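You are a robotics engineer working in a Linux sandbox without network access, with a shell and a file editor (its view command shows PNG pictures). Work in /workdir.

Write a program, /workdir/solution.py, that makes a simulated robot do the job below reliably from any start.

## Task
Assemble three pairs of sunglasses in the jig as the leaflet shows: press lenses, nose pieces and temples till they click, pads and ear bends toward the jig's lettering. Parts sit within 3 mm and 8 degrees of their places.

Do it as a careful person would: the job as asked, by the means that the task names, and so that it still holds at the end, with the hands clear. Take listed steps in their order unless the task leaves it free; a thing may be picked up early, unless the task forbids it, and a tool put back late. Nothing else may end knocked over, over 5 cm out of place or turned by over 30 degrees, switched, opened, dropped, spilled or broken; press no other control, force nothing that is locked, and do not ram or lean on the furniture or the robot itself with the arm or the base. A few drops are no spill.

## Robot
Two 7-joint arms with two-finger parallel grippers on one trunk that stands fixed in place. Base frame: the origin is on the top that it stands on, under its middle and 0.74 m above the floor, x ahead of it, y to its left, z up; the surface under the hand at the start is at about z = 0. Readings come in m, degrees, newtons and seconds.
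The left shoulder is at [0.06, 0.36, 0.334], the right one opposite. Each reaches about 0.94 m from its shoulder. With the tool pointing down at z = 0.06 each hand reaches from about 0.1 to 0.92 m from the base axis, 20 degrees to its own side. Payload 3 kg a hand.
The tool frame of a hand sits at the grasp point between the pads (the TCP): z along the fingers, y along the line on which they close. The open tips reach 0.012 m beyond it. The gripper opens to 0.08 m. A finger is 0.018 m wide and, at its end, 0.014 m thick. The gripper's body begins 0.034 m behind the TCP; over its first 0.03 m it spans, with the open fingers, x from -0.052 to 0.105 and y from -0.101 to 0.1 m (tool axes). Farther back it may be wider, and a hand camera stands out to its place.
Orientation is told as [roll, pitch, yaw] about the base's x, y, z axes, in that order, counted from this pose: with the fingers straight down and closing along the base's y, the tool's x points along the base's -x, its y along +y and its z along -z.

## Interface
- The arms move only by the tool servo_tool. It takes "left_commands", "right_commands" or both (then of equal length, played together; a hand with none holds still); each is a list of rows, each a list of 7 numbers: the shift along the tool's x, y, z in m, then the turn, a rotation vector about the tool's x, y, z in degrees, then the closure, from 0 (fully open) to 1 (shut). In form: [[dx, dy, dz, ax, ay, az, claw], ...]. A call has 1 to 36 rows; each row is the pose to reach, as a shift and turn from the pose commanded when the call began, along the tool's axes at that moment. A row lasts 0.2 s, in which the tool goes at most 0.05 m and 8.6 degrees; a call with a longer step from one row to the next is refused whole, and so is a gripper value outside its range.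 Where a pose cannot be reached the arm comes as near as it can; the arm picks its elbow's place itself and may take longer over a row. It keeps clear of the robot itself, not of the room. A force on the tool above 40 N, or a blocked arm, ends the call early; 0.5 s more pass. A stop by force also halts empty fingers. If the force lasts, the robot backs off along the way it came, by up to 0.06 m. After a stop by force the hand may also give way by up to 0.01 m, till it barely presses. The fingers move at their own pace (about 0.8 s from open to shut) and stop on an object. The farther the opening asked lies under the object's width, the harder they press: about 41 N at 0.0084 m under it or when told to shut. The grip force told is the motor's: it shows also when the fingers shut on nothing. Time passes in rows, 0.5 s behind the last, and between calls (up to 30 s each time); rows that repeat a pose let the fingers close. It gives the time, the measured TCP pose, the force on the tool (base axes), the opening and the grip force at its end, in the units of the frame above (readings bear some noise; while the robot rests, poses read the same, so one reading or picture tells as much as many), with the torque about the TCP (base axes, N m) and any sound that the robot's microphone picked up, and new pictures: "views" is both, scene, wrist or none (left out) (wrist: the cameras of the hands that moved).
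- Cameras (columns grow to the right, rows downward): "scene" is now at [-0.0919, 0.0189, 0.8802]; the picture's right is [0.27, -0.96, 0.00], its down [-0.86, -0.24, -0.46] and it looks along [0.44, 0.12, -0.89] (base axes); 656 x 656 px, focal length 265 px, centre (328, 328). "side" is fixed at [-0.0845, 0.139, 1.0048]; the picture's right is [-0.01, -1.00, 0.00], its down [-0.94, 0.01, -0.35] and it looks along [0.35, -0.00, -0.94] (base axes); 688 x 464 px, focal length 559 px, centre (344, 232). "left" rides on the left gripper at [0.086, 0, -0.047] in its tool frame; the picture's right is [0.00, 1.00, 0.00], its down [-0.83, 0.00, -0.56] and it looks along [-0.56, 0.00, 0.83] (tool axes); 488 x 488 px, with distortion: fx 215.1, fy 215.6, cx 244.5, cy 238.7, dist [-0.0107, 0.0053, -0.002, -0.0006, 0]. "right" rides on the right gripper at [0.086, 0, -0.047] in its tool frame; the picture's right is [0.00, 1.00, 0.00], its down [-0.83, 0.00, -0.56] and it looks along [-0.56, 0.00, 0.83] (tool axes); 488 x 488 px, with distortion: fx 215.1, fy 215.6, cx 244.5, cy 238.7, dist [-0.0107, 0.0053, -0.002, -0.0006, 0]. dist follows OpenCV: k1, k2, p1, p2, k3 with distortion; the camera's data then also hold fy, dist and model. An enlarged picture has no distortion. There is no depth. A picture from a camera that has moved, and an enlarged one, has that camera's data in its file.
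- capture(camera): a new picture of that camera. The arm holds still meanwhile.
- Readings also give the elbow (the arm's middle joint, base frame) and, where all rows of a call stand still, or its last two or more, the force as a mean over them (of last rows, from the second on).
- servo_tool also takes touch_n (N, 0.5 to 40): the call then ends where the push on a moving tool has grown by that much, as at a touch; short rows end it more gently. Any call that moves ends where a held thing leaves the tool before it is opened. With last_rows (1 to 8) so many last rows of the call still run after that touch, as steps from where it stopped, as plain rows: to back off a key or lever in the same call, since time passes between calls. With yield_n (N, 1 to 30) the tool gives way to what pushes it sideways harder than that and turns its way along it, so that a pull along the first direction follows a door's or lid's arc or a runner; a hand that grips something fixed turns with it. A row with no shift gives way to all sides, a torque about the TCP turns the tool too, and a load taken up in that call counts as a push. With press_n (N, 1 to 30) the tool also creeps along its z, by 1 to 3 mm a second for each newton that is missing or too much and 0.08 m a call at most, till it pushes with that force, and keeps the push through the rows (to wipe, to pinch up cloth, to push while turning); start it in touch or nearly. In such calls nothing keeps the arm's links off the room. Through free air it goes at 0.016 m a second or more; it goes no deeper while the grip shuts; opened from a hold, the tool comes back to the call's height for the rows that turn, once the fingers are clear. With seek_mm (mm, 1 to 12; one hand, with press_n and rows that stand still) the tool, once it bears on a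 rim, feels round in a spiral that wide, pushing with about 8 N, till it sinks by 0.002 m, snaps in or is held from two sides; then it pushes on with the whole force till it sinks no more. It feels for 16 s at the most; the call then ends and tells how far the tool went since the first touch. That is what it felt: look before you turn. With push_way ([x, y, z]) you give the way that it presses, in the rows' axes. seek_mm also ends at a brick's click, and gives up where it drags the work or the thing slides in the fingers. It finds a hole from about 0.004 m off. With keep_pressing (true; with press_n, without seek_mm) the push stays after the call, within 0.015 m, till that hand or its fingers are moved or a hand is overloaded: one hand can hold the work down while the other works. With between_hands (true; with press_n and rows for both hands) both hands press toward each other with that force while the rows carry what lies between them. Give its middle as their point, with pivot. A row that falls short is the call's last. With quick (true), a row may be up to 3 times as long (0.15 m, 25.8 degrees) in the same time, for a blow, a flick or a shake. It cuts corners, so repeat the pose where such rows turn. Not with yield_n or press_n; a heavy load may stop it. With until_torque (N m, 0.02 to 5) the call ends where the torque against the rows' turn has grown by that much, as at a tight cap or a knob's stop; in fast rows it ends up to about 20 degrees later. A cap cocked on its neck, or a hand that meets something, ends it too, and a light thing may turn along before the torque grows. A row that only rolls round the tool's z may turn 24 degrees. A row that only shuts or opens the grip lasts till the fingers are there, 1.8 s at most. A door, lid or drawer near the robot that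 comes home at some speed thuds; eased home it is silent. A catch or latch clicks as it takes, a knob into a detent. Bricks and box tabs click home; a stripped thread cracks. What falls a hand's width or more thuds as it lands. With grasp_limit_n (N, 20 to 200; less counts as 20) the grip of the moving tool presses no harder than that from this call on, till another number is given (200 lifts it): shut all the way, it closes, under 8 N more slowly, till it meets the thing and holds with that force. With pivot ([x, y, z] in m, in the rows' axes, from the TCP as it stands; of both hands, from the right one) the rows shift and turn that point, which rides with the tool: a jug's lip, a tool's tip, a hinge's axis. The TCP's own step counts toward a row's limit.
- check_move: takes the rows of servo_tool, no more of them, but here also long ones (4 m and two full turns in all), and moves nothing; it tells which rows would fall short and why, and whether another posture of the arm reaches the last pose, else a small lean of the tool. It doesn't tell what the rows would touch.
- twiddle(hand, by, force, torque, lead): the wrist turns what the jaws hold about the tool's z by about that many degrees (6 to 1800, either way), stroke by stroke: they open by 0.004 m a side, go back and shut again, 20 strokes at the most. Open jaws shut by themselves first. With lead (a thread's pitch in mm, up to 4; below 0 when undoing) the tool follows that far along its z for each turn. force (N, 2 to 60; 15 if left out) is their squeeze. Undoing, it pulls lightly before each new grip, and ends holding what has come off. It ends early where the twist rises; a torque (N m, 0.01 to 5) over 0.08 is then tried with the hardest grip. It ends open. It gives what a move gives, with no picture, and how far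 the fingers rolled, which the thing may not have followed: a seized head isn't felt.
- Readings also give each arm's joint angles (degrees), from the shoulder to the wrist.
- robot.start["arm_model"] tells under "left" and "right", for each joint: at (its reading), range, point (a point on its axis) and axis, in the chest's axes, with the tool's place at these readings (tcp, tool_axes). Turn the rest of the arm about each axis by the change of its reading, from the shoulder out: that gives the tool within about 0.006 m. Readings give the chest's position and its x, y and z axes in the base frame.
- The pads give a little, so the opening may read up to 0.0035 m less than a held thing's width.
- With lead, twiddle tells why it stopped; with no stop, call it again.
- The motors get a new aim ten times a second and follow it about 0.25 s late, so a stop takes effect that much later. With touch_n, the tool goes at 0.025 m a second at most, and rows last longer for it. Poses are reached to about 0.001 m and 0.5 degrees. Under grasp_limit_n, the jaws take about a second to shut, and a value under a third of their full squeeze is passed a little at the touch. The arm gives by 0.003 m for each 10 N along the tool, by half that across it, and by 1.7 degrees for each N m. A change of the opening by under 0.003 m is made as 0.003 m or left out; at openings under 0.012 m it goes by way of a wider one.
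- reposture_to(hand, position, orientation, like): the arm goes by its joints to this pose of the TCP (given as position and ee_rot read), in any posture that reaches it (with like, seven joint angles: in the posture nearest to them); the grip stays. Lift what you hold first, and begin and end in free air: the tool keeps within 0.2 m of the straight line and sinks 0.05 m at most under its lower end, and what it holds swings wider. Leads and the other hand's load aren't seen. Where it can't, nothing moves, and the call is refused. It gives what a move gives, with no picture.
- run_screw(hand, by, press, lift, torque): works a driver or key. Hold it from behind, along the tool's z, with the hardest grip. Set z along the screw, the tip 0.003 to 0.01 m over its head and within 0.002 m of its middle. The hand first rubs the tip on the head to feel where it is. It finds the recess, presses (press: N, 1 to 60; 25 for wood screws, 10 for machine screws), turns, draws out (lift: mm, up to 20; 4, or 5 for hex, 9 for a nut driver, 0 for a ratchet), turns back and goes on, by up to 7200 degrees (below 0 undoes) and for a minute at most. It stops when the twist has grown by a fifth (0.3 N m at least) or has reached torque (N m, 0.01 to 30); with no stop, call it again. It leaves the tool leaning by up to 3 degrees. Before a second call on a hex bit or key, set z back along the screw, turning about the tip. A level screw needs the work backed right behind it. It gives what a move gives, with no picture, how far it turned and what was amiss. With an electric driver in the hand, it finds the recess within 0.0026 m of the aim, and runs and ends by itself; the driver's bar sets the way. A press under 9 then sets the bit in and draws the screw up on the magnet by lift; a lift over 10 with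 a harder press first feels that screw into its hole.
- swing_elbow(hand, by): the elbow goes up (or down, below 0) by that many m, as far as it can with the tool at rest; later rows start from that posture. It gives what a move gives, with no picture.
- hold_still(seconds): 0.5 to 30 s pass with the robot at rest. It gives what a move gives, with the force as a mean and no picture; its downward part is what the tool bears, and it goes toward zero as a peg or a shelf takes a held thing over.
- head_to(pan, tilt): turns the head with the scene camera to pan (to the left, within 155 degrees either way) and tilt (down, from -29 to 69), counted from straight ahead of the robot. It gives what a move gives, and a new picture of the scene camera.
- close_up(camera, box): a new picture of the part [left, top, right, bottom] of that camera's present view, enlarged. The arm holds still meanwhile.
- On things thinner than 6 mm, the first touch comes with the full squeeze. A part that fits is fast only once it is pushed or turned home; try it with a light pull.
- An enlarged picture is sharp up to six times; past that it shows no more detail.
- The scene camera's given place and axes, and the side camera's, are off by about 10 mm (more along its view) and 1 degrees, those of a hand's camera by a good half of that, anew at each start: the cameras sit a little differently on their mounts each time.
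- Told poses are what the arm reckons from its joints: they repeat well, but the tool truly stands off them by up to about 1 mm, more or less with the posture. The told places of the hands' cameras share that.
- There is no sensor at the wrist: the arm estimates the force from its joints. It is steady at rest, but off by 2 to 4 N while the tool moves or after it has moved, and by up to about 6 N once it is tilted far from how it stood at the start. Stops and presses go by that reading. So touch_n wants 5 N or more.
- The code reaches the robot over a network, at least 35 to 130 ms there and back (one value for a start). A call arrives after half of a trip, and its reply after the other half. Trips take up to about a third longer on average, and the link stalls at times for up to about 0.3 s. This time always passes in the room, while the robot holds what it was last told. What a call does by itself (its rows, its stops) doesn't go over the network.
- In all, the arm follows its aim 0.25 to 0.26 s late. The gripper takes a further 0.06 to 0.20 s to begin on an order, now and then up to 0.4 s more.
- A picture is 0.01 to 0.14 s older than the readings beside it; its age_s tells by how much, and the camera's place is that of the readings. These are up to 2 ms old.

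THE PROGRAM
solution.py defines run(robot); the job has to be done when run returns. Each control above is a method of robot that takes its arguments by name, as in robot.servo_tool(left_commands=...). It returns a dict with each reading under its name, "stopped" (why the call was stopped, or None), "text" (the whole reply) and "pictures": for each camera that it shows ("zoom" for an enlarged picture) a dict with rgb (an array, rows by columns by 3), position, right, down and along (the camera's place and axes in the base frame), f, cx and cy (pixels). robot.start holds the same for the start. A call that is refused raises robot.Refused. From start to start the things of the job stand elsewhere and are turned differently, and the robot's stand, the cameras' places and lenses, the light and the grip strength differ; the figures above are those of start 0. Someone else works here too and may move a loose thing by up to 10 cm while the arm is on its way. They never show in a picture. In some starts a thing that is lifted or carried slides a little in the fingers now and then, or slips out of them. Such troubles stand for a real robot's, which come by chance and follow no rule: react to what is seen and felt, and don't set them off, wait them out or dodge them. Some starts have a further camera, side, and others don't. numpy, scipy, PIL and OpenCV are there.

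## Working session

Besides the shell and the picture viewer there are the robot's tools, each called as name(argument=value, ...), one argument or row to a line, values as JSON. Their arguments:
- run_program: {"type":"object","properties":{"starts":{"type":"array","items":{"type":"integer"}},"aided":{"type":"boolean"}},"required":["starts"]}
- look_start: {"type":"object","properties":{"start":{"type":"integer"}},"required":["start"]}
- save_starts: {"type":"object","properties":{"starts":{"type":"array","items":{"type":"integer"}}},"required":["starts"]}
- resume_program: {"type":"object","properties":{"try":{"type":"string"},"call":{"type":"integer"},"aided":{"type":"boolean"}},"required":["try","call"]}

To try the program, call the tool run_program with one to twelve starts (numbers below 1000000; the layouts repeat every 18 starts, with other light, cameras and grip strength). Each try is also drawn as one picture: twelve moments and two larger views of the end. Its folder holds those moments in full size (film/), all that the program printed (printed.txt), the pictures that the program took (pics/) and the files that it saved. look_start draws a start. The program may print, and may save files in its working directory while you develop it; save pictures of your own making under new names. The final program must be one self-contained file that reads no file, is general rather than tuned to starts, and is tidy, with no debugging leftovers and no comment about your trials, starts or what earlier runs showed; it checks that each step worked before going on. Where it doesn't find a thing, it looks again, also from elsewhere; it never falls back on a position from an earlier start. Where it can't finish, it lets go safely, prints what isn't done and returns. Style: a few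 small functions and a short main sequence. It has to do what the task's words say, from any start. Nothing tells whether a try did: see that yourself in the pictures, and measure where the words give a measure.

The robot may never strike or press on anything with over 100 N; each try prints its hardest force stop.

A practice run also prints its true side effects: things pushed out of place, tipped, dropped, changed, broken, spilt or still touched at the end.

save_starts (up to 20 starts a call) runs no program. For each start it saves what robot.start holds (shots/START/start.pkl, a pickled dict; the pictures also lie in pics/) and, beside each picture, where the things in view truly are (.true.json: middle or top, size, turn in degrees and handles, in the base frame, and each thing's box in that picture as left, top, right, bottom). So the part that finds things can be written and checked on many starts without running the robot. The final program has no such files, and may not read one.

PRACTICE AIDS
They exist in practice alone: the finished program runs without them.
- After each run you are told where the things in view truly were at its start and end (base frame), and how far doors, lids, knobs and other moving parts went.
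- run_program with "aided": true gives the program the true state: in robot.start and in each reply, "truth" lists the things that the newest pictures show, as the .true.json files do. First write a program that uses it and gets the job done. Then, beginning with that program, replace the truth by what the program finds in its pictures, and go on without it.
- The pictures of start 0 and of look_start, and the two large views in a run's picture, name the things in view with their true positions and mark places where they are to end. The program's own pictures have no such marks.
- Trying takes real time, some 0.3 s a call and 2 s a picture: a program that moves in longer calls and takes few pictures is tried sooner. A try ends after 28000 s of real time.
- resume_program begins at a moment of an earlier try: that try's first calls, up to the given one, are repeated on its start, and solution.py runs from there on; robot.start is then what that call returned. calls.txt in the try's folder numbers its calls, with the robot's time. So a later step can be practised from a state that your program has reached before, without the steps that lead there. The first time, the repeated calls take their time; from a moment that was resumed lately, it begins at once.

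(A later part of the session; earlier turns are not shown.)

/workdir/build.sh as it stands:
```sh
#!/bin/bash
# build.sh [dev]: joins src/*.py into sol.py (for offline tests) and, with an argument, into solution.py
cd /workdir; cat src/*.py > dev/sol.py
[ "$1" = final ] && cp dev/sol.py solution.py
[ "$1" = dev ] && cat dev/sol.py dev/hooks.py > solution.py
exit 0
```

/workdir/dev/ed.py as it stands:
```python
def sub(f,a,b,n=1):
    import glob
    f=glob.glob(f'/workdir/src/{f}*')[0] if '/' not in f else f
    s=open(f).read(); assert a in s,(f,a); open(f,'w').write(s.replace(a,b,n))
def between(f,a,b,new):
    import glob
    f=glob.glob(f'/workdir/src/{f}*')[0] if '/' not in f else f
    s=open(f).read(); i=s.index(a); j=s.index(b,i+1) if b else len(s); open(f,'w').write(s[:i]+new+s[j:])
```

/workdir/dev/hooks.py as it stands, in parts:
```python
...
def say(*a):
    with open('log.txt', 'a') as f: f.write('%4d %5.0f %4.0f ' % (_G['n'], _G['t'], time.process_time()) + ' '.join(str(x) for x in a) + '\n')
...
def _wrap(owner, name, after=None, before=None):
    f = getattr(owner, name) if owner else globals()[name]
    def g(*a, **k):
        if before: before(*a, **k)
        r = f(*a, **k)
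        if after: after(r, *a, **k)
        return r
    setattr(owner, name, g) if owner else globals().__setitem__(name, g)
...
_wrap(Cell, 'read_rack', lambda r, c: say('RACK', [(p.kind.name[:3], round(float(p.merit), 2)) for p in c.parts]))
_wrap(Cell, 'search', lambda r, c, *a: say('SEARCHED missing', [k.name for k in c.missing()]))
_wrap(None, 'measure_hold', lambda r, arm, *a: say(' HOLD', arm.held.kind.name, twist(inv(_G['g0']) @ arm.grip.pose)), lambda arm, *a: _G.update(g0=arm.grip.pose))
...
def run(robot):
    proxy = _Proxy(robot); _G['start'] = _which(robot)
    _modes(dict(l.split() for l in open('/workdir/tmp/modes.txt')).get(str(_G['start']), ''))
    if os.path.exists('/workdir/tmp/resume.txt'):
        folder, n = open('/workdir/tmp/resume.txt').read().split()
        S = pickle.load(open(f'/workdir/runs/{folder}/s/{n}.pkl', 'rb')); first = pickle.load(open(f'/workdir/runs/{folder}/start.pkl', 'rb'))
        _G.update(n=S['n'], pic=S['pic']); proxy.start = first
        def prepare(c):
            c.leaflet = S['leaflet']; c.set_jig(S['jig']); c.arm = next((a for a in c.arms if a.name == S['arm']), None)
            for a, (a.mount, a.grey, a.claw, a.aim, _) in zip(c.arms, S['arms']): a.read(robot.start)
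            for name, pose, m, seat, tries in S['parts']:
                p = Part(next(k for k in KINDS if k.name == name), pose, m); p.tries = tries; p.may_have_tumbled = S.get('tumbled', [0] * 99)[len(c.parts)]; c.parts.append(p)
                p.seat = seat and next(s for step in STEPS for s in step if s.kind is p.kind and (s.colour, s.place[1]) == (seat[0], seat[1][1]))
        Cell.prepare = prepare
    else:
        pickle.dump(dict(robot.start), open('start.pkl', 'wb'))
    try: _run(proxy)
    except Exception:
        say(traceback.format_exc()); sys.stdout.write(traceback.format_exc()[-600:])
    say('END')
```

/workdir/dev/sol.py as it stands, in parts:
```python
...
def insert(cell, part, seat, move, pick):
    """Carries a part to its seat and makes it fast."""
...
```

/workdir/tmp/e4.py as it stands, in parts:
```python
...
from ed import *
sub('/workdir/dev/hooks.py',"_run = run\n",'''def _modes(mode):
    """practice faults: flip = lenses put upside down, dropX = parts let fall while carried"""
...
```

run_program(
  starts=[36,38,42,37,39,40,44,45,46,48,50,51],
  aided=true,
)

```text
start 36: the program ran to its end; ended at 291 s after 136 calls; force stops 0; side effects: none; picture: runs/034_start36/film.png
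truly, at the start (base frame, m): black sunglass front middle [0.489, 0.165, 0.011], turned 92.0 degrees; red sunglass front middle [0.39, 0.154, 0.022], turned -84.0 degrees; cream sunglass front middle [0.385, -0.006, 0.019], turned -36.0 degrees; square green lens middle [0.292, -0.149, 0.024], turned -89.0 degrees; black click-in temple middle [0.385, 0.373, 0.078], turned 180.0 degrees; square green lens middle [0.293, -0.212, 0.024], turned -90.0 degrees; black click-in temple middle [0.345, 0.373, 0.078], turned 180.0 degrees; nose piece middle [0.151, 0.03, 0.005], turned -77.0 degrees; round brown lens middle [0.437, -0.14, 0.024], turned -90.0 degrees; red click-in temple middle [0.305, 0.373, 0.078], turned 180.0 degrees; round brown lens middle [0.429, -0.205, 0.024], turned -87.0 degrees; red click-in temple middle [0.265, 0.373, 0.078], turned 180.0 degrees; nose piece middle [0.192, 0.089, 0.005], turned 111.0 degrees; oval blue lens middle [0.365, -0.14, 0.024], turned -90.0 degrees; cream click-in temple middle [0.465, 0.373, 0.078], turned 180.0 degrees; oval blue lens middle [0.364, -0.225, 0.023], turned -93.0 degrees
truly, at the end (base frame, m): black sunglass front middle [0.489, 0.165, 0.011], turned 92.0 degrees; red sunglass front middle [0.39, 0.154, 0.022], turned -84.0 degrees; cream sunglass front middle [0.385, -0.006, 0.019], turned -36.0 degrees; square green lens middle [0.292, -0.149, 0.024], turned -89.0 degrees; black click-in temple middle [0.385, 0.373, 0.078], turned 180.0 degrees; square green lens middle [0.293, -0.212, 0.024], turned -90.0 degrees; black click-in temple middle [0.345, 0.373, 0.078], turned 180.0 degrees; nose piece middle [0.151, 0.03, 0.005], turned -77.0 degrees; round brown lens middle [0.437, -0.14,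 0.024], turned -90.0 degrees; red click-in temple middle [0.305, 0.373, 0.078], turned 180.0 degrees; round brown lens middle [0.429, -0.205, 0.024], turned -87.0 degrees; red click-in temple middle [0.265, 0.373, 0.078], turned 180.0 degrees; nose piece middle [0.192, 0.089, 0.005], turned 111.0 degrees; oval blue lens middle [0.365, -0.14, 0.024], turned -90.0 degrees; cream click-in temple middle [0.465, 0.373, 0.078], turned 180.0 degrees; oval blue lens middle [0.364, -0.225, 0.023], turned -93.0 degrees
Traceback (most recent call last):
  File "solution.py", line 1985, in run
    try: _run(proxy)
         ~~~~^^^^^^^
  File "solution.py", line 1829, in run
    cell.prepare()
    ~~~~~~~~~~~~^^
  File "solution.py", line 1281, in prepare
    self.search(stray=0)
    ~~~~~~~~~~~^^^^^^^^^
  File "solution.py", line 1872, in g
    if after: after(r, *a, **k)
              ~~~~~^^^^^^^^^^^^
TypeError: <lambda>() got an unexpected keyword argument 'stray'

start 38: the program ran to its end; ended at 306 s after 152 calls; force stops 0; side effects: none; picture: runs/034_start38/film.png
truly, at the start (base frame, m): black sunglass front middle [0.552, 0.309, 0.006], turned 143.0 degrees; red sunglass front middle [0.319, 0.097, 0.02], turned -82.0 degrees; cream sunglass front middle [0.436, 0.148, 0.024], turned -96.0 degrees; square green lens middle [0.298, -0.237, 0.024], turned -82.0 degrees; black click-in temple middle [0.385, 0.273, 0.078], turned -180.0 degrees; square green lens middle [0.293, -0.312, 0.024], turned -90.0 degrees; black click-in temple middle [0.345, 0.273, 0.078], turned -180.0 degrees; nose piece middle [0.3, -0.168, 0.013], turned -48.0 degrees; round brown lens middle [0.43, -0.247, 0.024], turned -84.0 degrees; red click-in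 temple middle [0.305, 0.273, 0.078], turned -180.0 degrees; round brown lens middle [0.434, -0.313, 0.024], turned -87.0 degrees; red click-in temple middle [0.265, 0.273, 0.078], turned -180.0 degrees; nose piece middle [0.281, -0.393, 0.014], turned 112.0 degrees; oval blue lens middle [0.365, -0.24, 0.024], turned -90.0 degrees; cream click-in temple middle [0.465, 0.273, 0.078], turned -180.0 degrees; oval blue lens middle [0.361, -0.314, 0.024], turned -90.0 degrees
truly, at the end (base frame, m): black sunglass front middle [0.552, 0.309, 0.006], turned 143.0 degrees; red sunglass front middle [0.319, 0.097, 0.02], turned -82.0 degrees; cream sunglass front middle [0.436, 0.148, 0.024], turned -96.0 degrees; square green lens middle [0.298, -0.237, 0.024], turned -82.0 degrees; black click-in temple middle [0.385, 0.273, 0.078], turned -180.0 degrees; square green lens middle [0.293, -0.312, 0.024], turned -90.0 degrees; black click-in temple middle [0.345, 0.273, 0.078], turned -180.0 degrees; nose piece middle [0.3, -0.168, 0.013], turned -48.0 degrees; round brown lens middle [0.43, -0.247, 0.024], turned -84.0 degrees; red click-in temple middle [0.305, 0.273, 0.078], turned -180.0 degrees; round brown lens middle [0.434, -0.313, 0.024], turned -87.0 degrees; red click-in temple middle [0.265, 0.273, 0.078], turned -180.0 degrees; nose piece middle [0.281, -0.393, 0.014], turned 112.0 degrees; oval blue lens middle [0.365, -0.24, 0.024], turned -90.0 degrees; cream click-in temple middle [0.465, 0.273, 0.078], turned -180.0 degrees; oval blue lens middle [0.361, -0.314, 0.024], turned -90.0 degrees
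Traceback (most recent call last):
  File "solution.py", line 1985, in run
    try: _run(proxy)
         ~~~~^^^^^^^
  File "solution.py", line 1829, in run
    cell.prepare()
    ~~~~~~~~~~~~^^
  File "solution.py", line 1281, in prepare
    self.search(stray=0)
    ~~~~~~~~~~~^^^^^^^^^
  File "solution.py", line 1872, in g
    if after: after(r, *a, **k)
              ~~~~~^^^^^^^^^^^^
TypeError: <lambda>() got an unexpected keyword argument 'stray'

start 42: the program ran to its end; ended at 272 s after 123 calls; force stops 0; side effects: none; picture: runs/034_start42/film.png
truly, at the start (base frame, m): black sunglass front middle [0.165, 0.566, 0.006], turned -93.0 degrees; red sunglass front middle [0.359, 0.328, 0.024], turned -47.0 degrees; cream sunglass front middle [0.323, 0.147, 0.019], turned -33.0 degrees; square green lens middle [0.239, 0.015, 0.024], turned -86.0 degrees; black click-in temple middle [0.335, 0.523, 0.078], turned -180.0 degrees; square green lens middle [0.245, -0.053, 0.024], turned -92.0 degrees; black click-in temple middle [0.295, 0.523, 0.078], turned -180.0 degrees; nose piece middle [0.493, -0.152, 0.005], turned 148.0 degrees; round brown lens middle [0.387, 0.01, 0.024], turned -90.0 degrees; red click-in temple middle [0.255, 0.523, 0.078], turned -180.0 degrees; round brown lens middle [0.387, -0.062, 0.024], turned -90.0 degrees; red click-in temple middle [0.215, 0.523, 0.078], turned -180.0 degrees; nose piece middle [0.183, 0.141, 0.007], turned 66.0 degrees; oval blue lens middle [0.315, 0.01, 0.024], turned -90.0 degrees; cream click-in temple middle [0.415, 0.523, 0.078], turned -180.0 degrees; oval blue lens middle [0.315, -0.062, 0.024], turned -90.0 degrees
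truly, at the end (base frame, m): black sunglass front middle [0.165, 0.566, 0.006], turned -93.0 degrees; red sunglass front middle [0.359, 0.328, 0.024], turned -47.0 degrees; cream sunglass front middle [0.323, 0.147, 0.019], turned -33.0 degrees; square green lens middle [0.239, 0.015, 0.024], turned -86.0 degrees; black click-in temple middle [0.335, 0.523, 0.078], turned -180.0 degrees; square green lens middle [0.245, -0.053, 0.024], turned -92.0 degrees; black click-in temple middle [0.295, 0.523, 0.078], turned -180.0 degrees; nose piece middle [0.493, -0.152, 0.005], turned 148.0 degrees; round brown lens middle [0.387, 0.01, 0.024], turned -90.0 degrees; red click-in temple middle [0.255, 0.523, 0.078], turned -180.0 degrees; round brown lens middle [0.387, -0.062, 0.024], turned -90.0 degrees; red click-in temple middle [0.215, 0.523, 0.078], turned -180.0 degrees; nose piece middle [0.183, 0.141, 0.007], turned 66.0 degrees; oval blue lens middle [0.315, 0.01, 0.024], turned -90.0 degrees; cream click-in temple middle [0.415, 0.523, 0.078], turned -180.0 degrees; oval blue lens middle [0.315, -0.062, 0.024], turned -90.0 degrees
Traceback (most recent call last):
  File "solution.py", line 1985, in run
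    try: _run(proxy)
         ~~~~^^^^^^^
  File "solution.py", line 1829, in run
    cell.prepare()
    ~~~~~~~~~~~~^^
  File "solution.py", line 1281, in prepare
    self.search(stray=0)
    ~~~~~~~~~~~^^^^^^^^^
  File "solution.py", line 1872, in g
    if after: after(r, *a, **k)
              ~~~~~^^^^^^^^^^^^
TypeError: <lambda>() got an unexpected keyword argument 'stray'

start 37: the program ran to its end; ended at 315 s after 154 calls; force stops 0; side effects: none; picture: runs/034_start37/film.png
truly, at the start (base frame, m): black sunglass front middle [0.397, 0.026, 0.022], turned -68.0 degrees; red sunglass front middle [0.205, 0.12, 0.006], turned 100.0 degrees; cream sunglass front middle [0.225, 0.375, 0.009], turned -94.0 degrees; square green lens middle [0.301, -0.147, 0.024], turned -92.0 degrees; black click-in temple middle [0.385, 0.373, 0.078], turned -180.0 degrees; square green lens middle [0.292, -0.225, 0.023], turned -88.0 degrees; black click-in temple middle [0.345, 0.373, 0.078], turned -180.0 degrees; nose piece middle [0.199, -0.21, 0.005], turned -112.0 degrees; round brown lens middle [0.437, -0.14, 0.024], turned -90.0 degrees; red click-in temple middle [0.305, 0.373, 0.078], turned -180.0 degrees; round brown lens middle [0.427, -0.207, 0.024], turned -97.0 degrees; red click-in temple middle [0.265, 0.373, 0.078], turned -180.0 degrees; nose piece middle [0.499, -0.336, 0.005], turned 30.0 degrees; oval blue lens middle [0.365, -0.14, 0.024], turned -90.0 degrees; cream click-in temple middle [0.465, 0.373, 0.078], turned -180.0 degrees; oval blue lens middle [0.363, -0.21, 0.024], turned -83.0 degrees
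truly, at the end (base frame, m): black sunglass front middle [0.397, 0.026, 0.022], turned -68.0 degrees; red sunglass front middle [0.205, 0.12, 0.006], turned 100.0 degrees; cream sunglass front middle [0.225, 0.375, 0.009], turned -94.0 degrees; square green lens middle [0.301, -0.147, 0.024], turned -92.0 degrees; black click-in temple middle [0.385, 0.373, 0.078], turned -180.0 degrees; square green lens middle [0.292, -0.225, 0.023], turned -88.0 degrees; black click-in temple middle [0.345, 0.373, 0.078], turned -180.0 degrees; nose piece middle [0.199, -0.21, 0.005], turned -112.0 degrees; round brown lens middle [0.437, -0.14, 0.024], turned -90.0 degrees; red click-in temple middle [0.305, 0.373, 0.078], turned -180.0 degrees; round brown lens middle [0.427, -0.207, 0.024], turned -97.0 degrees; red click-in temple middle [0.265, 0.373, 0.078], turned -180.0 degrees; nose piece middle [0.499, -0.336, 0.005], turned 30.0 degrees; oval blue lens middle [0.365, -0.14, 0.024], turned -90.0 degrees; cream click-in temple middle [0.465, 0.373, 0.078], turned -180.0 degrees; oval blue lens middle [0.363, -0.21, 0.024], turned -83.0 degrees
Traceback (most recent call last):
  File "solution.py", line 1985, in run
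    try: _run(proxy)
         ~~~~^^^^^^^
  File "solution.py", line 1829, in run
    cell.prepare()
    ~~~~~~~~~~~~^^
  File "solution.py", line 1281, in prepare
    self.search(stray=0)
    ~~~~~~~~~~~^^^^^^^^^
  File "solution.py", line 1872, in g
    if after: after(r, *a, **k)
              ~~~~~^^^^^^^^^^^^
TypeError: <lambda>() got an unexpected keyword argument 'stray'

start 39: the program ran to its end; ended at 228 s after 106 calls; force stops 0; side effects: none; picture: runs/034_start39/film.png
truly, at the start (base frame, m): black sunglass front middle [0.26, 0.025, 0.012], turned -180.0 degrees; red sunglass front middle [0.28, -0.064, 0.019], turned -165.0 degrees; cream sunglass front middle [0.177, 0.204, 0.006], turned 105.0 degrees; square green lens middle [0.293, -0.24, 0.024], turned -90.0 degrees; black click-in temple middle [0.385, 0.273, 0.078], turned -180.0 degrees; square green lens middle [0.293, -0.312, 0.024], turned -90.0 degrees; black click-in temple middle [0.345, 0.273, 0.078], turned -180.0 degrees; nose piece middle [0.163, -0.165, 0.005], turned -71.0 degrees; round brown lens middle [0.437, -0.24, 0.024], turned -90.0 degrees; red click-in temple middle [0.305, 0.273, 0.078], turned -180.0 degrees; round brown lens middle [0.434, -0.319, 0.024], turned -89.0 degrees; red click-in temple middle [0.265, 0.273, 0.078], turned -180.0 degrees; nose piece middle [0.501, -0.193, 0.005], turned 49.0 degrees; oval blue lens middle [0.365, -0.24, 0.024], turned -90.0 degrees; cream click-in temple middle [0.465, 0.273, 0.078], turned -180.0 degrees; oval blue lens middle [0.36, -0.316, 0.024], turned -93.0 degrees
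truly, at the end (base frame, m): black sunglass front middle [0.26, 0.025, 0.012], turned -180.0 degrees; red sunglass front middle [0.28, -0.064, 0.019], turned -165.0 degrees; cream sunglass front middle [0.177, 0.204, 0.006], turned 105.0 degrees; square green lens middle [0.293, -0.24, 0.024], turned -90.0 degrees; black click-in temple middle [0.385, 0.273, 0.078], turned -180.0 degrees; square green lens middle [0.293, -0.312, 0.024], turned -90.0 degrees; black click-in temple middle [0.345, 0.273, 0.078], turned -180.0 degrees; nose piece middle [0.163, -0.165, 0.005], turned -71.0 degrees; round brown lens middle [0.437, -0.24, 0.024], turned -90.0 degrees; red click-in temple middle [0.305, 0.273, 0.078], turned -180.0 degrees; round brown lens middle [0.434, -0.319, 0.024], turned -89.0 degrees; red click-in temple middle [0.265, 0.273, 0.078], turned -180.0 degrees; nose piece middle [0.501, -0.193, 0.005], turned 49.0 degrees; oval blue lens middle [0.365, -0.24, 0.024], turned -90.0 degrees; cream click-in temple middle [0.465, 0.273, 0.078], turned -180.0 degrees; oval blue lens middle [0.36, -0.316, 0.024], turned -93.0 degrees
Traceback (most recent call last):
  File "solution.py", line 1985, in run
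    try: _run(proxy)
         ~~~~^^^^^^^
  File "solution.py", line 1829, in run
    cell.prepare()
    ~~~~~~~~~~~~^^
  File "solution.py", line 1281, in prepare
    self.search(stray=0)
    ~~~~~~~~~~~^^^^^^^^^
  File "solution.py", line 1872, in g
    if after: after(r, *a, **k)
              ~~~~~^^^^^^^^^^^^
TypeError: <lambda>() got an unexpected keyword argument 'stray'

start 40: the program ran to its end; ended at 328 s after 160 calls; force stops 0; side effects: none; picture: runs/034_start40/film.png
truly, at the start (base frame, m): black sunglass front middle [0.187, 0.215, 0.006], turned 30.0 degrees; red sunglass front middle [0.246, 0.101, 0.016], turned -162.0 degrees; cream sunglass front middle [0.444, -0.028, 0.019], turned 4.0 degrees; square green lens middle [0.297, -0.134, 0.024], turned -91.0 degrees; black click-in temple middle [0.385, 0.373, 0.078], turned 180.0 degrees; square green lens middle [0.289, -0.215, 0.024], turned -92.0 degrees; black click-in temple middle [0.345, 0.373, 0.078], turned 180.0 degrees; nose piece middle [0.319, -0.273, 0.011], turned -121.0 degrees; round brown lens middle [0.437, -0.14, 0.024], turned -90.0 degrees; red click-in temple middle [0.305, 0.373, 0.078], turned 180.0 degrees; round brown lens middle [0.437, -0.212, 0.024], turned -90.0 degrees; red click-in temple middle [0.265, 0.373, 0.078], turned 180.0 degrees; nose piece middle [0.4, 0.051, 0.013], turned 179.0 degrees; oval blue lens middle [0.365, -0.14, 0.024], turned -90.0 degrees; cream click-in temple middle [0.465, 0.373, 0.078], turned 180.0 degrees; oval blue lens middle [0.365, -0.21, 0.024], turned -91.0 degrees
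truly, at the end (base frame, m): black sunglass front middle [0.187, 0.215, 0.006], turned 30.0 degrees; red sunglass front middle [0.246, 0.101, 0.016], turned -162.0 degrees; cream sunglass front middle [0.444, -0.028, 0.019], turned 4.0 degrees; square green lens middle [0.297, -0.134, 0.024], turned -91.0 degrees; black click-in temple middle [0.385, 0.373, 0.078], turned 180.0 degrees; square green lens middle [0.289, -0.215, 0.024], turned -92.0 degrees; black click-in temple middle [0.345, 0.373, 0.078], turned 180.0 degrees; nose piece middle [0.319, -0.273, 0.011], turned -121.0 degrees; round brown lens middle [0.437, -0.14, 0.024], turned -90.0 degrees; red click-in temple middle [0.305, 0.373, 0.078], turned 180.0 degrees; round brown lens middle [0.437, -0.212, 0.024], turned -90.0 degrees; red click-in temple middle [0.265, 0.373, 0.078], turned 180.0 degrees; nose piece middle [0.4, 0.051, 0.013], turned 179.0 degrees; oval blue lens middle [0.365, -0.14, 0.024], turned -90.0 degrees; cream click-in temple middle [0.465, 0.373, 0.078], turned 180.0 degrees; oval blue lens middle [0.365, -0.21, 0.024], turned -91.0 degrees
Traceback (most recent call last):
  File "solution.py", line 1985, in run
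    try: _run(proxy)
         ~~~~^^^^^^^
  File "solution.py", line 1829, in run
    cell.prepare()
    ~~~~~~~~~~~~^^
  File "solution.py", line 1281, in prepare
    self.search(stray=0)
    ~~~~~~~~~~~^^^^^^^^^
  File "solution.py", line 1872, in g
    if after: after(r, *a, **k)
              ~~~~~^^^^^^^^^^^^
TypeError: <lambda>() got an unexpected keyword argument 'stray'

start 44: the program ran to its end; ended at 314 s after 155 calls; force stops 0; side effects: none; picture: runs/034_start44/film.png
truly, at the start (base frame, m): black sunglass front middle [0.461, 0.12, 0.021], turned -121.0 degrees; red sunglass front middle [0.18, -0.2, 0.006], turned -82.0 degrees; cream sunglass front middle [0.374, -0.034, 0.023], turned -11.0 degrees; square green lens middle [0.293, -0.24, 0.024], turned -90.0 degrees; black click-in temple middle [0.385, 0.273, 0.078], turned -180.0 degrees; square green lens middle [0.293, -0.31, 0.024], turned -96.0 degrees; black click-in temple middle [0.345, 0.273, 0.078], turned -180.0 degrees; nose piece middle [0.499, -0.211, 0.005], turned -159.0 degrees; round brown lens middle [0.437, -0.24, 0.024], turned -90.0 degrees; red click-in temple middle [0.305, 0.273, 0.078], turned -180.0 degrees; round brown lens middle [0.432, -0.312, 0.024], turned -89.0 degrees; red click-in temple middle [0.265, 0.273, 0.078], turned -180.0 degrees; nose piece middle [0.432, -0.102, 0.018], turned -170.0 degrees; oval blue lens middle [0.365, -0.24, 0.024], turned -90.0 degrees; cream click-in temple middle [0.465, 0.273, 0.078], turned -180.0 degrees; oval blue lens middle [0.362, -0.357, 0.013], turned -96.0 degrees
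truly, at the end (base frame, m): black sunglass front middle [0.461, 0.12, 0.021], turned -121.0 degrees; red sunglass front middle [0.18, -0.2, 0.006], turned -82.0 degrees; cream sunglass front middle [0.374, -0.034, 0.023], turned -11.0 degrees; square green lens middle [0.293, -0.24, 0.024], turned -90.0 degrees; black click-in temple middle [0.385, 0.273, 0.078], turned -180.0 degrees; square green lens middle [0.293, -0.31, 0.024], turned -96.0 degrees; black click-in temple middle [0.345, 0.273, 0.078], turned -180.0 degrees; nose piece middle [0.499, -0.211, 0.005], turned -159.0 degrees; round brown lens middle [0.437, -0.24, 0.024], turned -90.0 degrees; red click-in temple middle [0.305, 0.273, 0.078], turned -180.0 degrees; round brown lens middle [0.432, -0.312, 0.024], turned -89.0 degrees; red click-in temple middle [0.265, 0.273, 0.078], turned -180.0 degrees; nose piece middle [0.432, -0.102, 0.018], turned -170.0 degrees; oval blue lens middle [0.365, -0.24, 0.024], turned -90.0 degrees; cream click-in temple middle [0.465, 0.273, 0.078], turned -180.0 degrees; oval blue lens middle [0.362, -0.357, 0.013], turned -96.0 degrees
Traceback (most recent call last):
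  File "solution.py", line 1985, in run
    try: _run(proxy)
         ~~~~^^^^^^^
  File "solution.py", line 1829, in run
    cell.prepare()
    ~~~~~~~~~~~~^^
  File "solution.py", line 1281, in prepare
    self.search(stray=0)
    ~~~~~~~~~~~^^^^^^^^^
  File "solution.py", line 1872, in g
    if after: after(r, *a, **k)
              ~~~~~^^^^^^^^^^^^
TypeError: <lambda>() got an unexpected keyword argument 'stray'

start 45: the program ran to its end; ended at 298 s after 142 calls; force stops 0; side effects: none; picture: runs/034_start45/film.png
truly, at the start (base frame, m): black sunglass front middle [0.146, -0.106, 0.006], turned 58.0 degrees; red sunglass front middle [0.199, 0.149, 0.015], turned -113.0 degrees; cream sunglass front middle [0.342, 0.013, 0.022], turned 123.0 degrees; square green lens middle [0.249, -0.237, 0.024], turned -88.0 degrees; black click-in temple middle [0.335, 0.273, 0.078], turned -180.0 degrees; square green lens middle [0.241, -0.329, 0.02], turned -89.0 degrees; black click-in temple middle [0.295, 0.273, 0.078], turned -180.0 degrees; nose piece middle [0.265, -0.171, 0.013], turned 45.0 degrees; round brown lens middle [0.378, -0.246, 0.024], turned -98.0 degrees; red click-in temple middle [0.255, 0.273, 0.078], turned -180.0 degrees; round brown lens middle [0.387, -0.312, 0.024], turned -90.0 degrees; red click-in temple middle [0.215, 0.273, 0.078], turned -180.0 degrees; nose piece middle [0.438, -0.214, 0.005], turned 70.0 degrees; oval blue lens middle [0.311, -0.247, 0.024], turned -90.0 degrees; cream click-in temple middle [0.415, 0.273, 0.078], turned -180.0 degrees; oval blue lens middle [0.313, -0.321, 0.024], turned -87.0 degrees
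truly, at the end (base frame, m): black sunglass front middle [0.146, -0.106, 0.006], turned 58.0 degrees; red sunglass front middle [0.199, 0.149, 0.015], turned -113.0 degrees; cream sunglass front middle [0.342, 0.013, 0.022], turned 123.0 degrees; square green lens middle [0.249, -0.237, 0.024], turned -88.0 degrees; black click-in temple middle [0.335, 0.273, 0.078], turned -180.0 degrees; square green lens middle [0.241, -0.329, 0.02], turned -89.0 degrees; black click-in temple middle [0.295, 0.273, 0.078], turned -180.0 degrees; nose piece middle [0.265, -0.171, 0.013], turned 45.0 degrees; round brown lens middle [0.378, -0.246, 0.024], turned -98.0 degrees; red click-in temple middle [0.255, 0.273, 0.078], turned -180.0 degrees; round brown lens middle [0.387, -0.312, 0.024], turned -90.0 degrees; red click-in temple middle [0.215, 0.273, 0.078], turned -180.0 degrees; nose piece middle [0.438, -0.214, 0.005], turned 70.0 degrees; oval blue lens middle [0.311, -0.247, 0.024], turned -90.0 degrees; cream click-in temple middle [0.415, 0.273, 0.078], turned -180.0 degrees; oval blue lens middle [0.313, -0.321, 0.024], turned -87.0 degrees
Traceback (most recent call last):
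  File "solution.py", line 1985, in run
    try: _run(proxy)
         ~~~~^^^^^^^
  File "solution.py", line 1829, in run
    cell.prepare()
    ~~~~~~~~~~~~^^
  File "solution.py", line 1281, in prepare
    self.search(stray=0)
    ~~~~~~~~~~~^^^^^^^^^
  File "solution.py", line 1872, in g
    if after: after(r, *a, **k)
              ~~~~~^^^^^^^^^^^^
TypeError: <lambda>() got an unexpected keyword argument 'stray'

start 46: the program ran to its end; ended at 306 s after 141 calls; force stops 0; side effects: none; picture: runs/034_start46/film.png
truly, at the start (base frame, m): red sunglass front middle [0.256, 0.236, 0.023], turned -39.0 degrees; cream sunglass front middle [0.251, 0.438, 0.024], turned -100.0 degrees; square green lens middle [0.247, 0.119, 0.024], turned -91.0 degrees; black click-in temple middle [0.335, 0.623, 0.078], turned 180.0 degrees; square green lens middle [0.243, 0.038, 0.024], turned -90.0 degrees; black click-in temple middle [0.295, 0.623, 0.078], turned 180.0 degrees; nose piece middle [0.326, -0.107, 0.005], turned 104.0 degrees; round brown lens middle [0.387, 0.11, 0.024], turned -90.0 degrees; red click-in temple middle [0.255, 0.623, 0.078], turned 180.0 degrees; round brown lens middle [0.387, 0.044, 0.024], turned -92.0 degrees; red click-in temple middle [0.215, 0.623, 0.078], turned 180.0 degrees; nose piece middle [0.393, 0.245, 0.018], turned -150.0 degrees; oval blue lens middle [0.315, 0.11, 0.024], turned -90.0 degrees; cream click-in temple middle [0.415, 0.623, 0.078], turned 180.0 degrees; oval blue lens middle [0.315, 0.038, 0.024], turned -90.0 degrees; cream click-in temple middle [0.375, 0.623, 0.078], turned 180.0 degrees
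truly, at the end (base frame, m): black sunglass front middle [0.127, 0.637, 0.006], turned -107.0 degrees; red sunglass front middle [0.256, 0.236, 0.023], turned -39.0 degrees; cream sunglass front middle [0.251, 0.438, 0.024], turned -100.0 degrees; square green lens middle [0.247, 0.119, 0.024], turned -91.0 degrees; black click-in temple middle [0.335, 0.623, 0.078], turned 180.0 degrees; square green lens middle [0.243, 0.038, 0.024], turned -90.0 degrees; black click-in temple middle [0.295, 0.623, 0.078], turned 180.0 degrees; nose piece middle [0.326, -0.107, 0.005], turned 104.0 degrees; round brown lens middle [0.387, 0.11, 0.024], turned -90.0 degrees; red click-in temple middle [0.255, 0.623, 0.078], turned 180.0 degrees; round brown lens middle [0.387, 0.044, 0.024], turned -92.0 degrees; red click-in temple middle [0.215, 0.623, 0.078], turned 180.0 degrees; nose piece middle [0.393, 0.245, 0.018], turned -150.0 degrees; oval blue lens middle [0.315, 0.11, 0.024], turned -90.0 degrees; cream click-in temple middle [0.415, 0.623, 0.078], turned 180.0 degrees; oval blue lens middle [0.315, 0.038, 0.024], turned -90.0 degrees
Traceback (most recent call last):
  File "solution.py", line 1985, in run
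    try: _run(proxy)
         ~~~~^^^^^^^
  File "solution.py", line 1829, in run
    cell.prepare()
    ~~~~~~~~~~~~^^
  File "solution.py", line 1281, in prepare
    self.search(stray=0)
    ~~~~~~~~~~~^^^^^^^^^
  File "solution.py", line 1872, in g
    if after: after(r, *a, **k)
              ~~~~~^^^^^^^^^^^^
TypeError: <lambda>() got an unexpected keyword argument 'stray'

start 48: the program ran to its end; ended at 329 s after 155 calls; force stops 0; side effects: none; picture: runs/034_start48/film.png
truly, at the start (base frame, m): black sunglass front middle [0.256, 0.053, 0.016], turned 72.0 degrees; red sunglass front middle [0.19, -0.143, 0.006], turned -69.0 degrees; cream sunglass front middle [0.186, 0.246, 0.006], turned -123.0 degrees; square green lens middle [0.293, -0.24, 0.024], turned -90.0 degrees; black click-in temple middle [0.385, 0.273, 0.078], turned -180.0 degrees; square green lens middle [0.295, -0.339, 0.016], turned -93.0 degrees; black click-in temple middle [0.345, 0.273, 0.078], turned -180.0 degrees; nose piece middle [0.446, -0.109, 0.018], turned 148.0 degrees; round brown lens middle [0.436, -0.245, 0.024], turned -89.0 degrees; red click-in temple middle [0.305, 0.273, 0.078], turned -180.0 degrees; round brown lens middle [0.437, -0.312, 0.024], turned -90.0 degrees; red click-in temple middle [0.265, 0.273, 0.078], turned -180.0 degrees; nose piece middle [0.406, -0.422, 0.005], turned 18.0 degrees; oval blue lens middle [0.365, -0.24, 0.024], turned -90.0 degrees; cream click-in temple middle [0.465, 0.273, 0.078], turned -180.0 degrees; oval blue lens middle [0.363, -0.313, 0.024], turned -85.0 degrees
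truly, at the end (base frame, m): black sunglass front middle [0.256, 0.053, 0.016], turned 72.0 degrees; red sunglass front middle [0.19, -0.143, 0.006], turned -69.0 degrees; cream sunglass front middle [0.186, 0.246, 0.006], turned -123.0 degrees; square green lens middle [0.293, -0.24, 0.024], turned -90.0 degrees; black click-in temple middle [0.385, 0.273, 0.078], turned -180.0 degrees; square green lens middle [0.295, -0.339, 0.016], turned -93.0 degrees; black click-in temple middle [0.345, 0.273, 0.078], turned -180.0 degrees; nose piece middle [0.446, -0.109, 0.018], turned 148.0 degrees; round brown lens middle [0.436, -0.245, 0.024], turned -89.0 degrees; red click-in temple middle [0.305, 0.273, 0.078], turned -180.0 degrees; round brown lens middle [0.437, -0.312, 0.024], turned -90.0 degrees; red click-in temple middle [0.265, 0.273, 0.078], turned -180.0 degrees; nose piece middle [0.406, -0.422, 0.005], turned 18.0 degrees; oval blue lens middle [0.365, -0.24, 0.024], turned -90.0 degrees; cream click-in temple middle [0.465, 0.273, 0.078], turned -180.0 degrees; oval blue lens middle [0.363, -0.313, 0.024], turned -85.0 degrees
Traceback (most recent call last):
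  File "solution.py", line 1985, in run
    try: _run(proxy)
         ~~~~^^^^^^^
  File "solution.py", line 1829, in run
    cell.prepare()
    ~~~~~~~~~~~~^^
  File "solution.py", line 1281, in prepare
    self.search(stray=0)
    ~~~~~~~~~~~^^^^^^^^^
  File "solution.py", line 1872, in g
    if after: after(r, *a, **k)
              ~~~~~^^^^^^^^^^^^
TypeError: <lambda>() got an unexpected keyword argument 'stray'

start 50: the program ran to its end; ended at 308 s after 142 calls; force stops 0; side effects: none; picture: runs/034_start50/film.png
truly, at the start (base frame, m): black sunglass front middle [0.433, -0.018, 0.019], turned 105.0 degrees; red sunglass front middle [0.2, 0.215, 0.009], turned 160.0 degrees; cream sunglass front middle [0.301, 0.077, 0.024], turned 37.0 degrees; square green lens middle [0.296, -0.147, 0.024], turned -93.0 degrees; black click-in temple middle [0.385, 0.373, 0.078], turned -180.0 degrees; square green lens middle [0.295, -0.215, 0.024], turned -96.0 degrees; black click-in temple middle [0.345, 0.373, 0.078], turned -180.0 degrees; nose piece middle [0.309, 0.03, 0.018], turned -163.0 degrees; round brown lens middle [0.437, -0.14, 0.024], turned -90.0 degrees; red click-in temple middle [0.305, 0.373, 0.078], turned -180.0 degrees; round brown lens middle [0.437, -0.212, 0.024], turned -90.0 degrees; red click-in temple middle [0.265, 0.373, 0.078], turned -180.0 degrees; nose piece middle [0.247, -0.335, 0.005], turned 128.0 degrees; oval blue lens middle [0.364, -0.144, 0.024], turned -93.0 degrees; cream click-in temple middle [0.465, 0.373, 0.078], turned -180.0 degrees; oval blue lens middle [0.366, -0.219, 0.024], turned -84.0 degrees
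truly, at the end (base frame, m): black sunglass front middle [0.433, -0.018, 0.019], turned 105.0 degrees; red sunglass front middle [0.2, 0.215, 0.009], turned 160.0 degrees; cream sunglass front middle [0.301, 0.077, 0.024], turned 37.0 degrees; square green lens middle [0.296, -0.147, 0.024], turned -93.0 degrees; black click-in temple middle [0.385, 0.373, 0.078], turned -180.0 degrees; square green lens middle [0.295, -0.215, 0.024], turned -96.0 degrees; black click-in temple middle [0.345, 0.373, 0.078], turned -180.0 degrees; nose piece middle [0.309, 0.03, 0.018], turned -163.0 degrees; round brown lens middle [0.437, -0.14, 0.024], turned -90.0 degrees; red click-in temple middle [0.305, 0.373, 0.078], turned -180.0 degrees; round brown lens middle [0.437, -0.212, 0.024], turned -90.0 degrees; red click-in temple middle [0.265, 0.373, 0.078], turned -180.0 degrees; nose piece middle [0.247, -0.335, 0.005], turned 128.0 degrees; oval blue lens middle [0.364, -0.144, 0.024], turned -93.0 degrees; cream click-in temple middle [0.465, 0.373, 0.078], turned -180.0 degrees; oval blue lens middle [0.366, -0.219, 0.024], turned -84.0 degrees
Traceback (most recent call last):
  File "solution.py", line 1985, in run
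    try: _run(proxy)
         ~~~~^^^^^^^
  File "solution.py", line 1829, in run
    cell.prepare()
    ~~~~~~~~~~~~^^
  File "solution.py", line 1281, in prepare
    self.search(stray=0)
    ~~~~~~~~~~~^^^^^^^^^
  File "solution.py", line 1872, in g
    if after: after(r, *a, **k)
              ~~~~~^^^^^^^^^^^^
TypeError: <lambda>() got an unexpected keyword argument 'stray'

start 51: the program ran to its end; ended at 258 s after 122 calls; force stops 0; side effects: none; picture: runs/034_start51/film.png
truly, at the start (base frame, m): black sunglass front middle [0.277, 0.151, 0.019], turned 145.0 degrees; red sunglass front middle [0.369, 0.305, 0.024], turned 117.0 degrees; cream sunglass front middle [0.221, 0.301, 0.006], turned 98.0 degrees; square green lens middle [0.291, -0.036, 0.024], turned -86.0 degrees; black click-in temple middle [0.385, 0.473, 0.078], turned -180.0 degrees; square green lens middle [0.289, -0.145, 0.017], turned -92.0 degrees; black click-in temple middle [0.345, 0.473, 0.078], turned -180.0 degrees; nose piece middle [0.506, 0.026, 0.005], turned 99.0 degrees; round brown lens middle [0.428, -0.045, 0.024], turned -93.0 degrees; red click-in temple middle [0.305, 0.473, 0.078], turned -180.0 degrees; round brown lens middle [0.43, -0.114, 0.024], turned -87.0 degrees; red click-in temple middle [0.265, 0.473, 0.078], turned -180.0 degrees; nose piece middle [0.228, -0.257, 0.005], turned -175.0 degrees; oval blue lens middle [0.369, -0.036, 0.024], turned -92.0 degrees; cream click-in temple middle [0.465, 0.473, 0.078], turned -180.0 degrees; oval blue lens middle [0.366, -0.116, 0.024], turned -92.0 degrees
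truly, at the end (base frame, m): black sunglass front middle [0.277, 0.151, 0.019], turned 145.0 degrees; red sunglass front middle [0.369, 0.305, 0.024], turned 117.0 degrees; cream sunglass front middle [0.221, 0.301, 0.006], turned 98.0 degrees; square green lens middle [0.291, -0.036, 0.024], turned -86.0 degrees; black click-in temple middle [0.385, 0.473, 0.078], turned -180.0 degrees; square green lens middle [0.289, -0.145, 0.017], turned -92.0 degrees; black click-in temple middle [0.345, 0.473, 0.078], turned -180.0 degrees; nose piece middle [0.506, 0.026, 0.005], turned 99.0 degrees; round brown lens middle [0.428, -0.045, 0.024], turned -93.0 degrees; red click-in temple middle [0.305, 0.473, 0.078], turned -180.0 degrees; round brown lens middle [0.43, -0.114, 0.024], turned -87.0 degrees; red click-in temple middle [0.265, 0.473, 0.078], turned -180.0 degrees; nose piece middle [0.228, -0.257, 0.005], turned -175.0 degrees; oval blue lens middle [0.369, -0.036, 0.024], turned -92.0 degrees; cream click-in temple middle [0.465, 0.473, 0.078], turned -180.0 degrees; oval blue lens middle [0.366, -0.116, 0.024], turned -92.0 degrees
Traceback (most recent call last):
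  File "solution.py", line 1985, in run
    try: _run(proxy)
         ~~~~^^^^^^^
  File "solution.py", line 1829, in run
    cell.prepare()
    ~~~~~~~~~~~~^^
  File "solution.py", line 1281, in prepare
    self.search(stray=0)
    ~~~~~~~~~~~^^^^^^^^^
  File "solution.py", line 1872, in g
    if after: after(r, *a, **k)
              ~~~~~^^^^^^^^^^^^
TypeError: <lambda>() got an unexpected keyword argument 'stray'
```

```bash
cd /workdir && python - <<'E'
import sys; sys.path.insert(0,'dev')
from ed import *
h='/workdir/dev/hooks.py'
sub(h,"_wrap(Cell, 'search', lambda r, c, *a: say(","_wrap(Cell, 'search', lambda r, c, *a, **k: say(")
sub(h,"        if after: after(r, *a, **k)\n","        try: after and after(r, *a, **k)\n        except Exception as e: say('HOOK ERROR', name, repr(e))\n")
sub(h,"sys.stdout.write(traceback.format_exc()[-600:])","sys.stdout.write(traceback.format_exc()[-200:])")
E
./build.sh dev; rm -rf runs/034_*; df -h /workdir | tail -1
```

```text
/dev/vda        252G  8.7G   73G  11% /
```

run_program(
  starts=[36],
  aided=true,
)

```text
start 36: the program ran to its end; ended at 1176 s after 632 calls; force stops 2, the hardest at 40 N; side effects: none; picture: runs/035_start36/film.png
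truly, at the start (base frame, m): black sunglass front middle [0.489, 0.165, 0.011], turned 92.0 degrees; red sunglass front middle [0.39, 0.154, 0.022], turned -84.0 degrees; cream sunglass front middle [0.385, -0.006, 0.019], turned -36.0 degrees; square green lens middle [0.292, -0.149, 0.024], turned -89.0 degrees; black click-in temple middle [0.385, 0.373, 0.078], turned 180.0 degrees; square green lens middle [0.293, -0.212, 0.024], turned -90.0 degrees; black click-in temple middle [0.345, 0.373, 0.078], turned 180.0 degrees; nose piece middle [0.151, 0.03, 0.005], turned -77.0 degrees; round brown lens middle [0.437, -0.14, 0.024], turned -90.0 degrees; red click-in temple middle [0.305, 0.373, 0.078], turned 180.0 degrees; round brown lens middle [0.429, -0.205, 0.024], turned -87.0 degrees; red click-in temple middle [0.265, 0.373, 0.078], turned 180.0 degrees; nose piece middle [0.192, 0.089, 0.005], turned 111.0 degrees; oval blue lens middle [0.365, -0.14, 0.024], turned -90.0 degrees; cream click-in temple middle [0.465, 0.373, 0.078], turned 180.0 degrees; oval blue lens middle [0.364, -0.225, 0.023], turned -93.0 degrees
truly, at the end (base frame, m): black sunglass front middle [0.437, 0.02, 0.019], turned -90.0 degrees; red sunglass front middle [0.365, 0.02, 0.019], turned -90.0 degrees; cream sunglass front middle [0.293, 0.02, 0.019], turned -90.0 degrees; square green lens middle [0.292, -0.149, 0.024], turned -89.0 degrees; black click-in temple middle [0.385, 0.373, 0.078], turned 180.0 degrees; square green lens middle [0.293, -0.212, 0.024], turned -90.0 degrees; black click-in temple middle [0.345, 0.373, 0.078], turned 180.0 degrees; nose piece middle [0.368, 0.021, 0.024], turned -100.0 degrees; round brown lens middle [0.437, -0.14,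 0.024], turned -90.0 degrees; red click-in temple middle [0.305, 0.373, 0.078], turned 180.0 degrees; round brown lens middle [0.429, -0.205, 0.024], turned -87.0 degrees; red click-in temple middle [0.265, 0.373, 0.078], turned 180.0 degrees; nose piece middle [0.296, 0.019, 0.024], turned -78.0 degrees; oval blue lens middle [0.365, -0.14, 0.024], turned -90.0 degrees; cream click-in temple middle [0.465, 0.373, 0.078], turned 180.0 degrees; oval blue lens middle [0.364, -0.225, 0.023], turned -93.0 degrees
All three pairs are assembled.
```

```bash
cd /workdir; grep -n -E "YAW|PRESSED|PRINT|HOOK|WORK|DONE" runs/035_start36/log.txt | cut -c1-170 | tail -32
```

```text
291: 197   385  121 WORK black front black (72, 0, 13)
337: 232   451  127 DONE black front [72.  0. 13.][ 0.  0. -0.]
338: 232   451  127 WORK nose piece cream (-64, 0, 23.8)
351: 239   468  136 PRINT Trying again: a nose piece is no longer where it was.
358: 243   473  138 WORK nose piece cream (-64, 0, 23.8)
414: 285   548  143  PRESSED nose piece True
425: 294   562  147  YAW True [-0.3  0.3  0.1  0.2  0.1 12.8] [-78.0]
444: 309   586  151  YAW True [ 0.5  0.6 -0.1 -0.4  0.3 13.8] [-78.0]
462: 323   610  155  YAW True [-0.2  0.7  0.   0.3 -0.  13. ] [-78.0]
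475: 333   632  155 DONE nose piece [-64.    0.   23.8][ 0.  0. -0.]
476: 333   632  155 WORK nose piece red (8, 0, 23.8)
522: 365   685  160  PRESSED nose piece True
532: 373   696  163  YAW True [ 0.1 -0.5  0.8  0.9 -0.1 -9.6] [-100.0]
551: 388   722  167  YAW True [ 0.8 -0.4 -0.3  1.3 -0.3 -9. ] [-100.0]
569: 402   745  171  YAW True [ 0.7 -0.2 -0.8  0.6 -0.4 -9.1] [-100.0]
582: 412   766  172 DONE nose piece [ 8.   0.  23.8][ 0.  0. -0.]
583: 412   766  172 WORK nose piece black (80, 0, 23.8)
596: 419   780  180 PRINT Trying again: a nose piece is no longer where it was.
607: 426   790  186 WORK nose piece black (80, 0, 23.8)
639: 449   839  196 WORK nose piece black (80, 0, 23.8)
679: 479   894  201  PRESSED nose piece False
691: 489   914  205  PRESSED nose piece False
692: 489   914  205 PRINT Trying again: a nose piece did not click.
694: 490   915  205 WORK nose piece black (80, 0, 23.8)
728: 515   963  213 WORK nose piece black (80, 0, 23.8)
764: 542  1016  220 WORK nose piece black (80, 0, 23.8)
809: 577  1079  224  PRESSED nose piece True
819: 585  1091  228  YAW True [ 0.3 -0.2 -0.  -0.3 -0.1  8.4] []
839: 601  1118  232  YAW True [ 0.1  0.3  0.1 -0.1  0.2  8.1] []
860: 618  1149  236  YAW True [ 0.1  0.2  0.6 -0.4  0.   7.7] []
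874: 629  1170  237 DONE nose piece [80.   0.  23.8][ 0.  0. -0.]
875: 629  1170  237 PRINT All three pairs are assembled.
```

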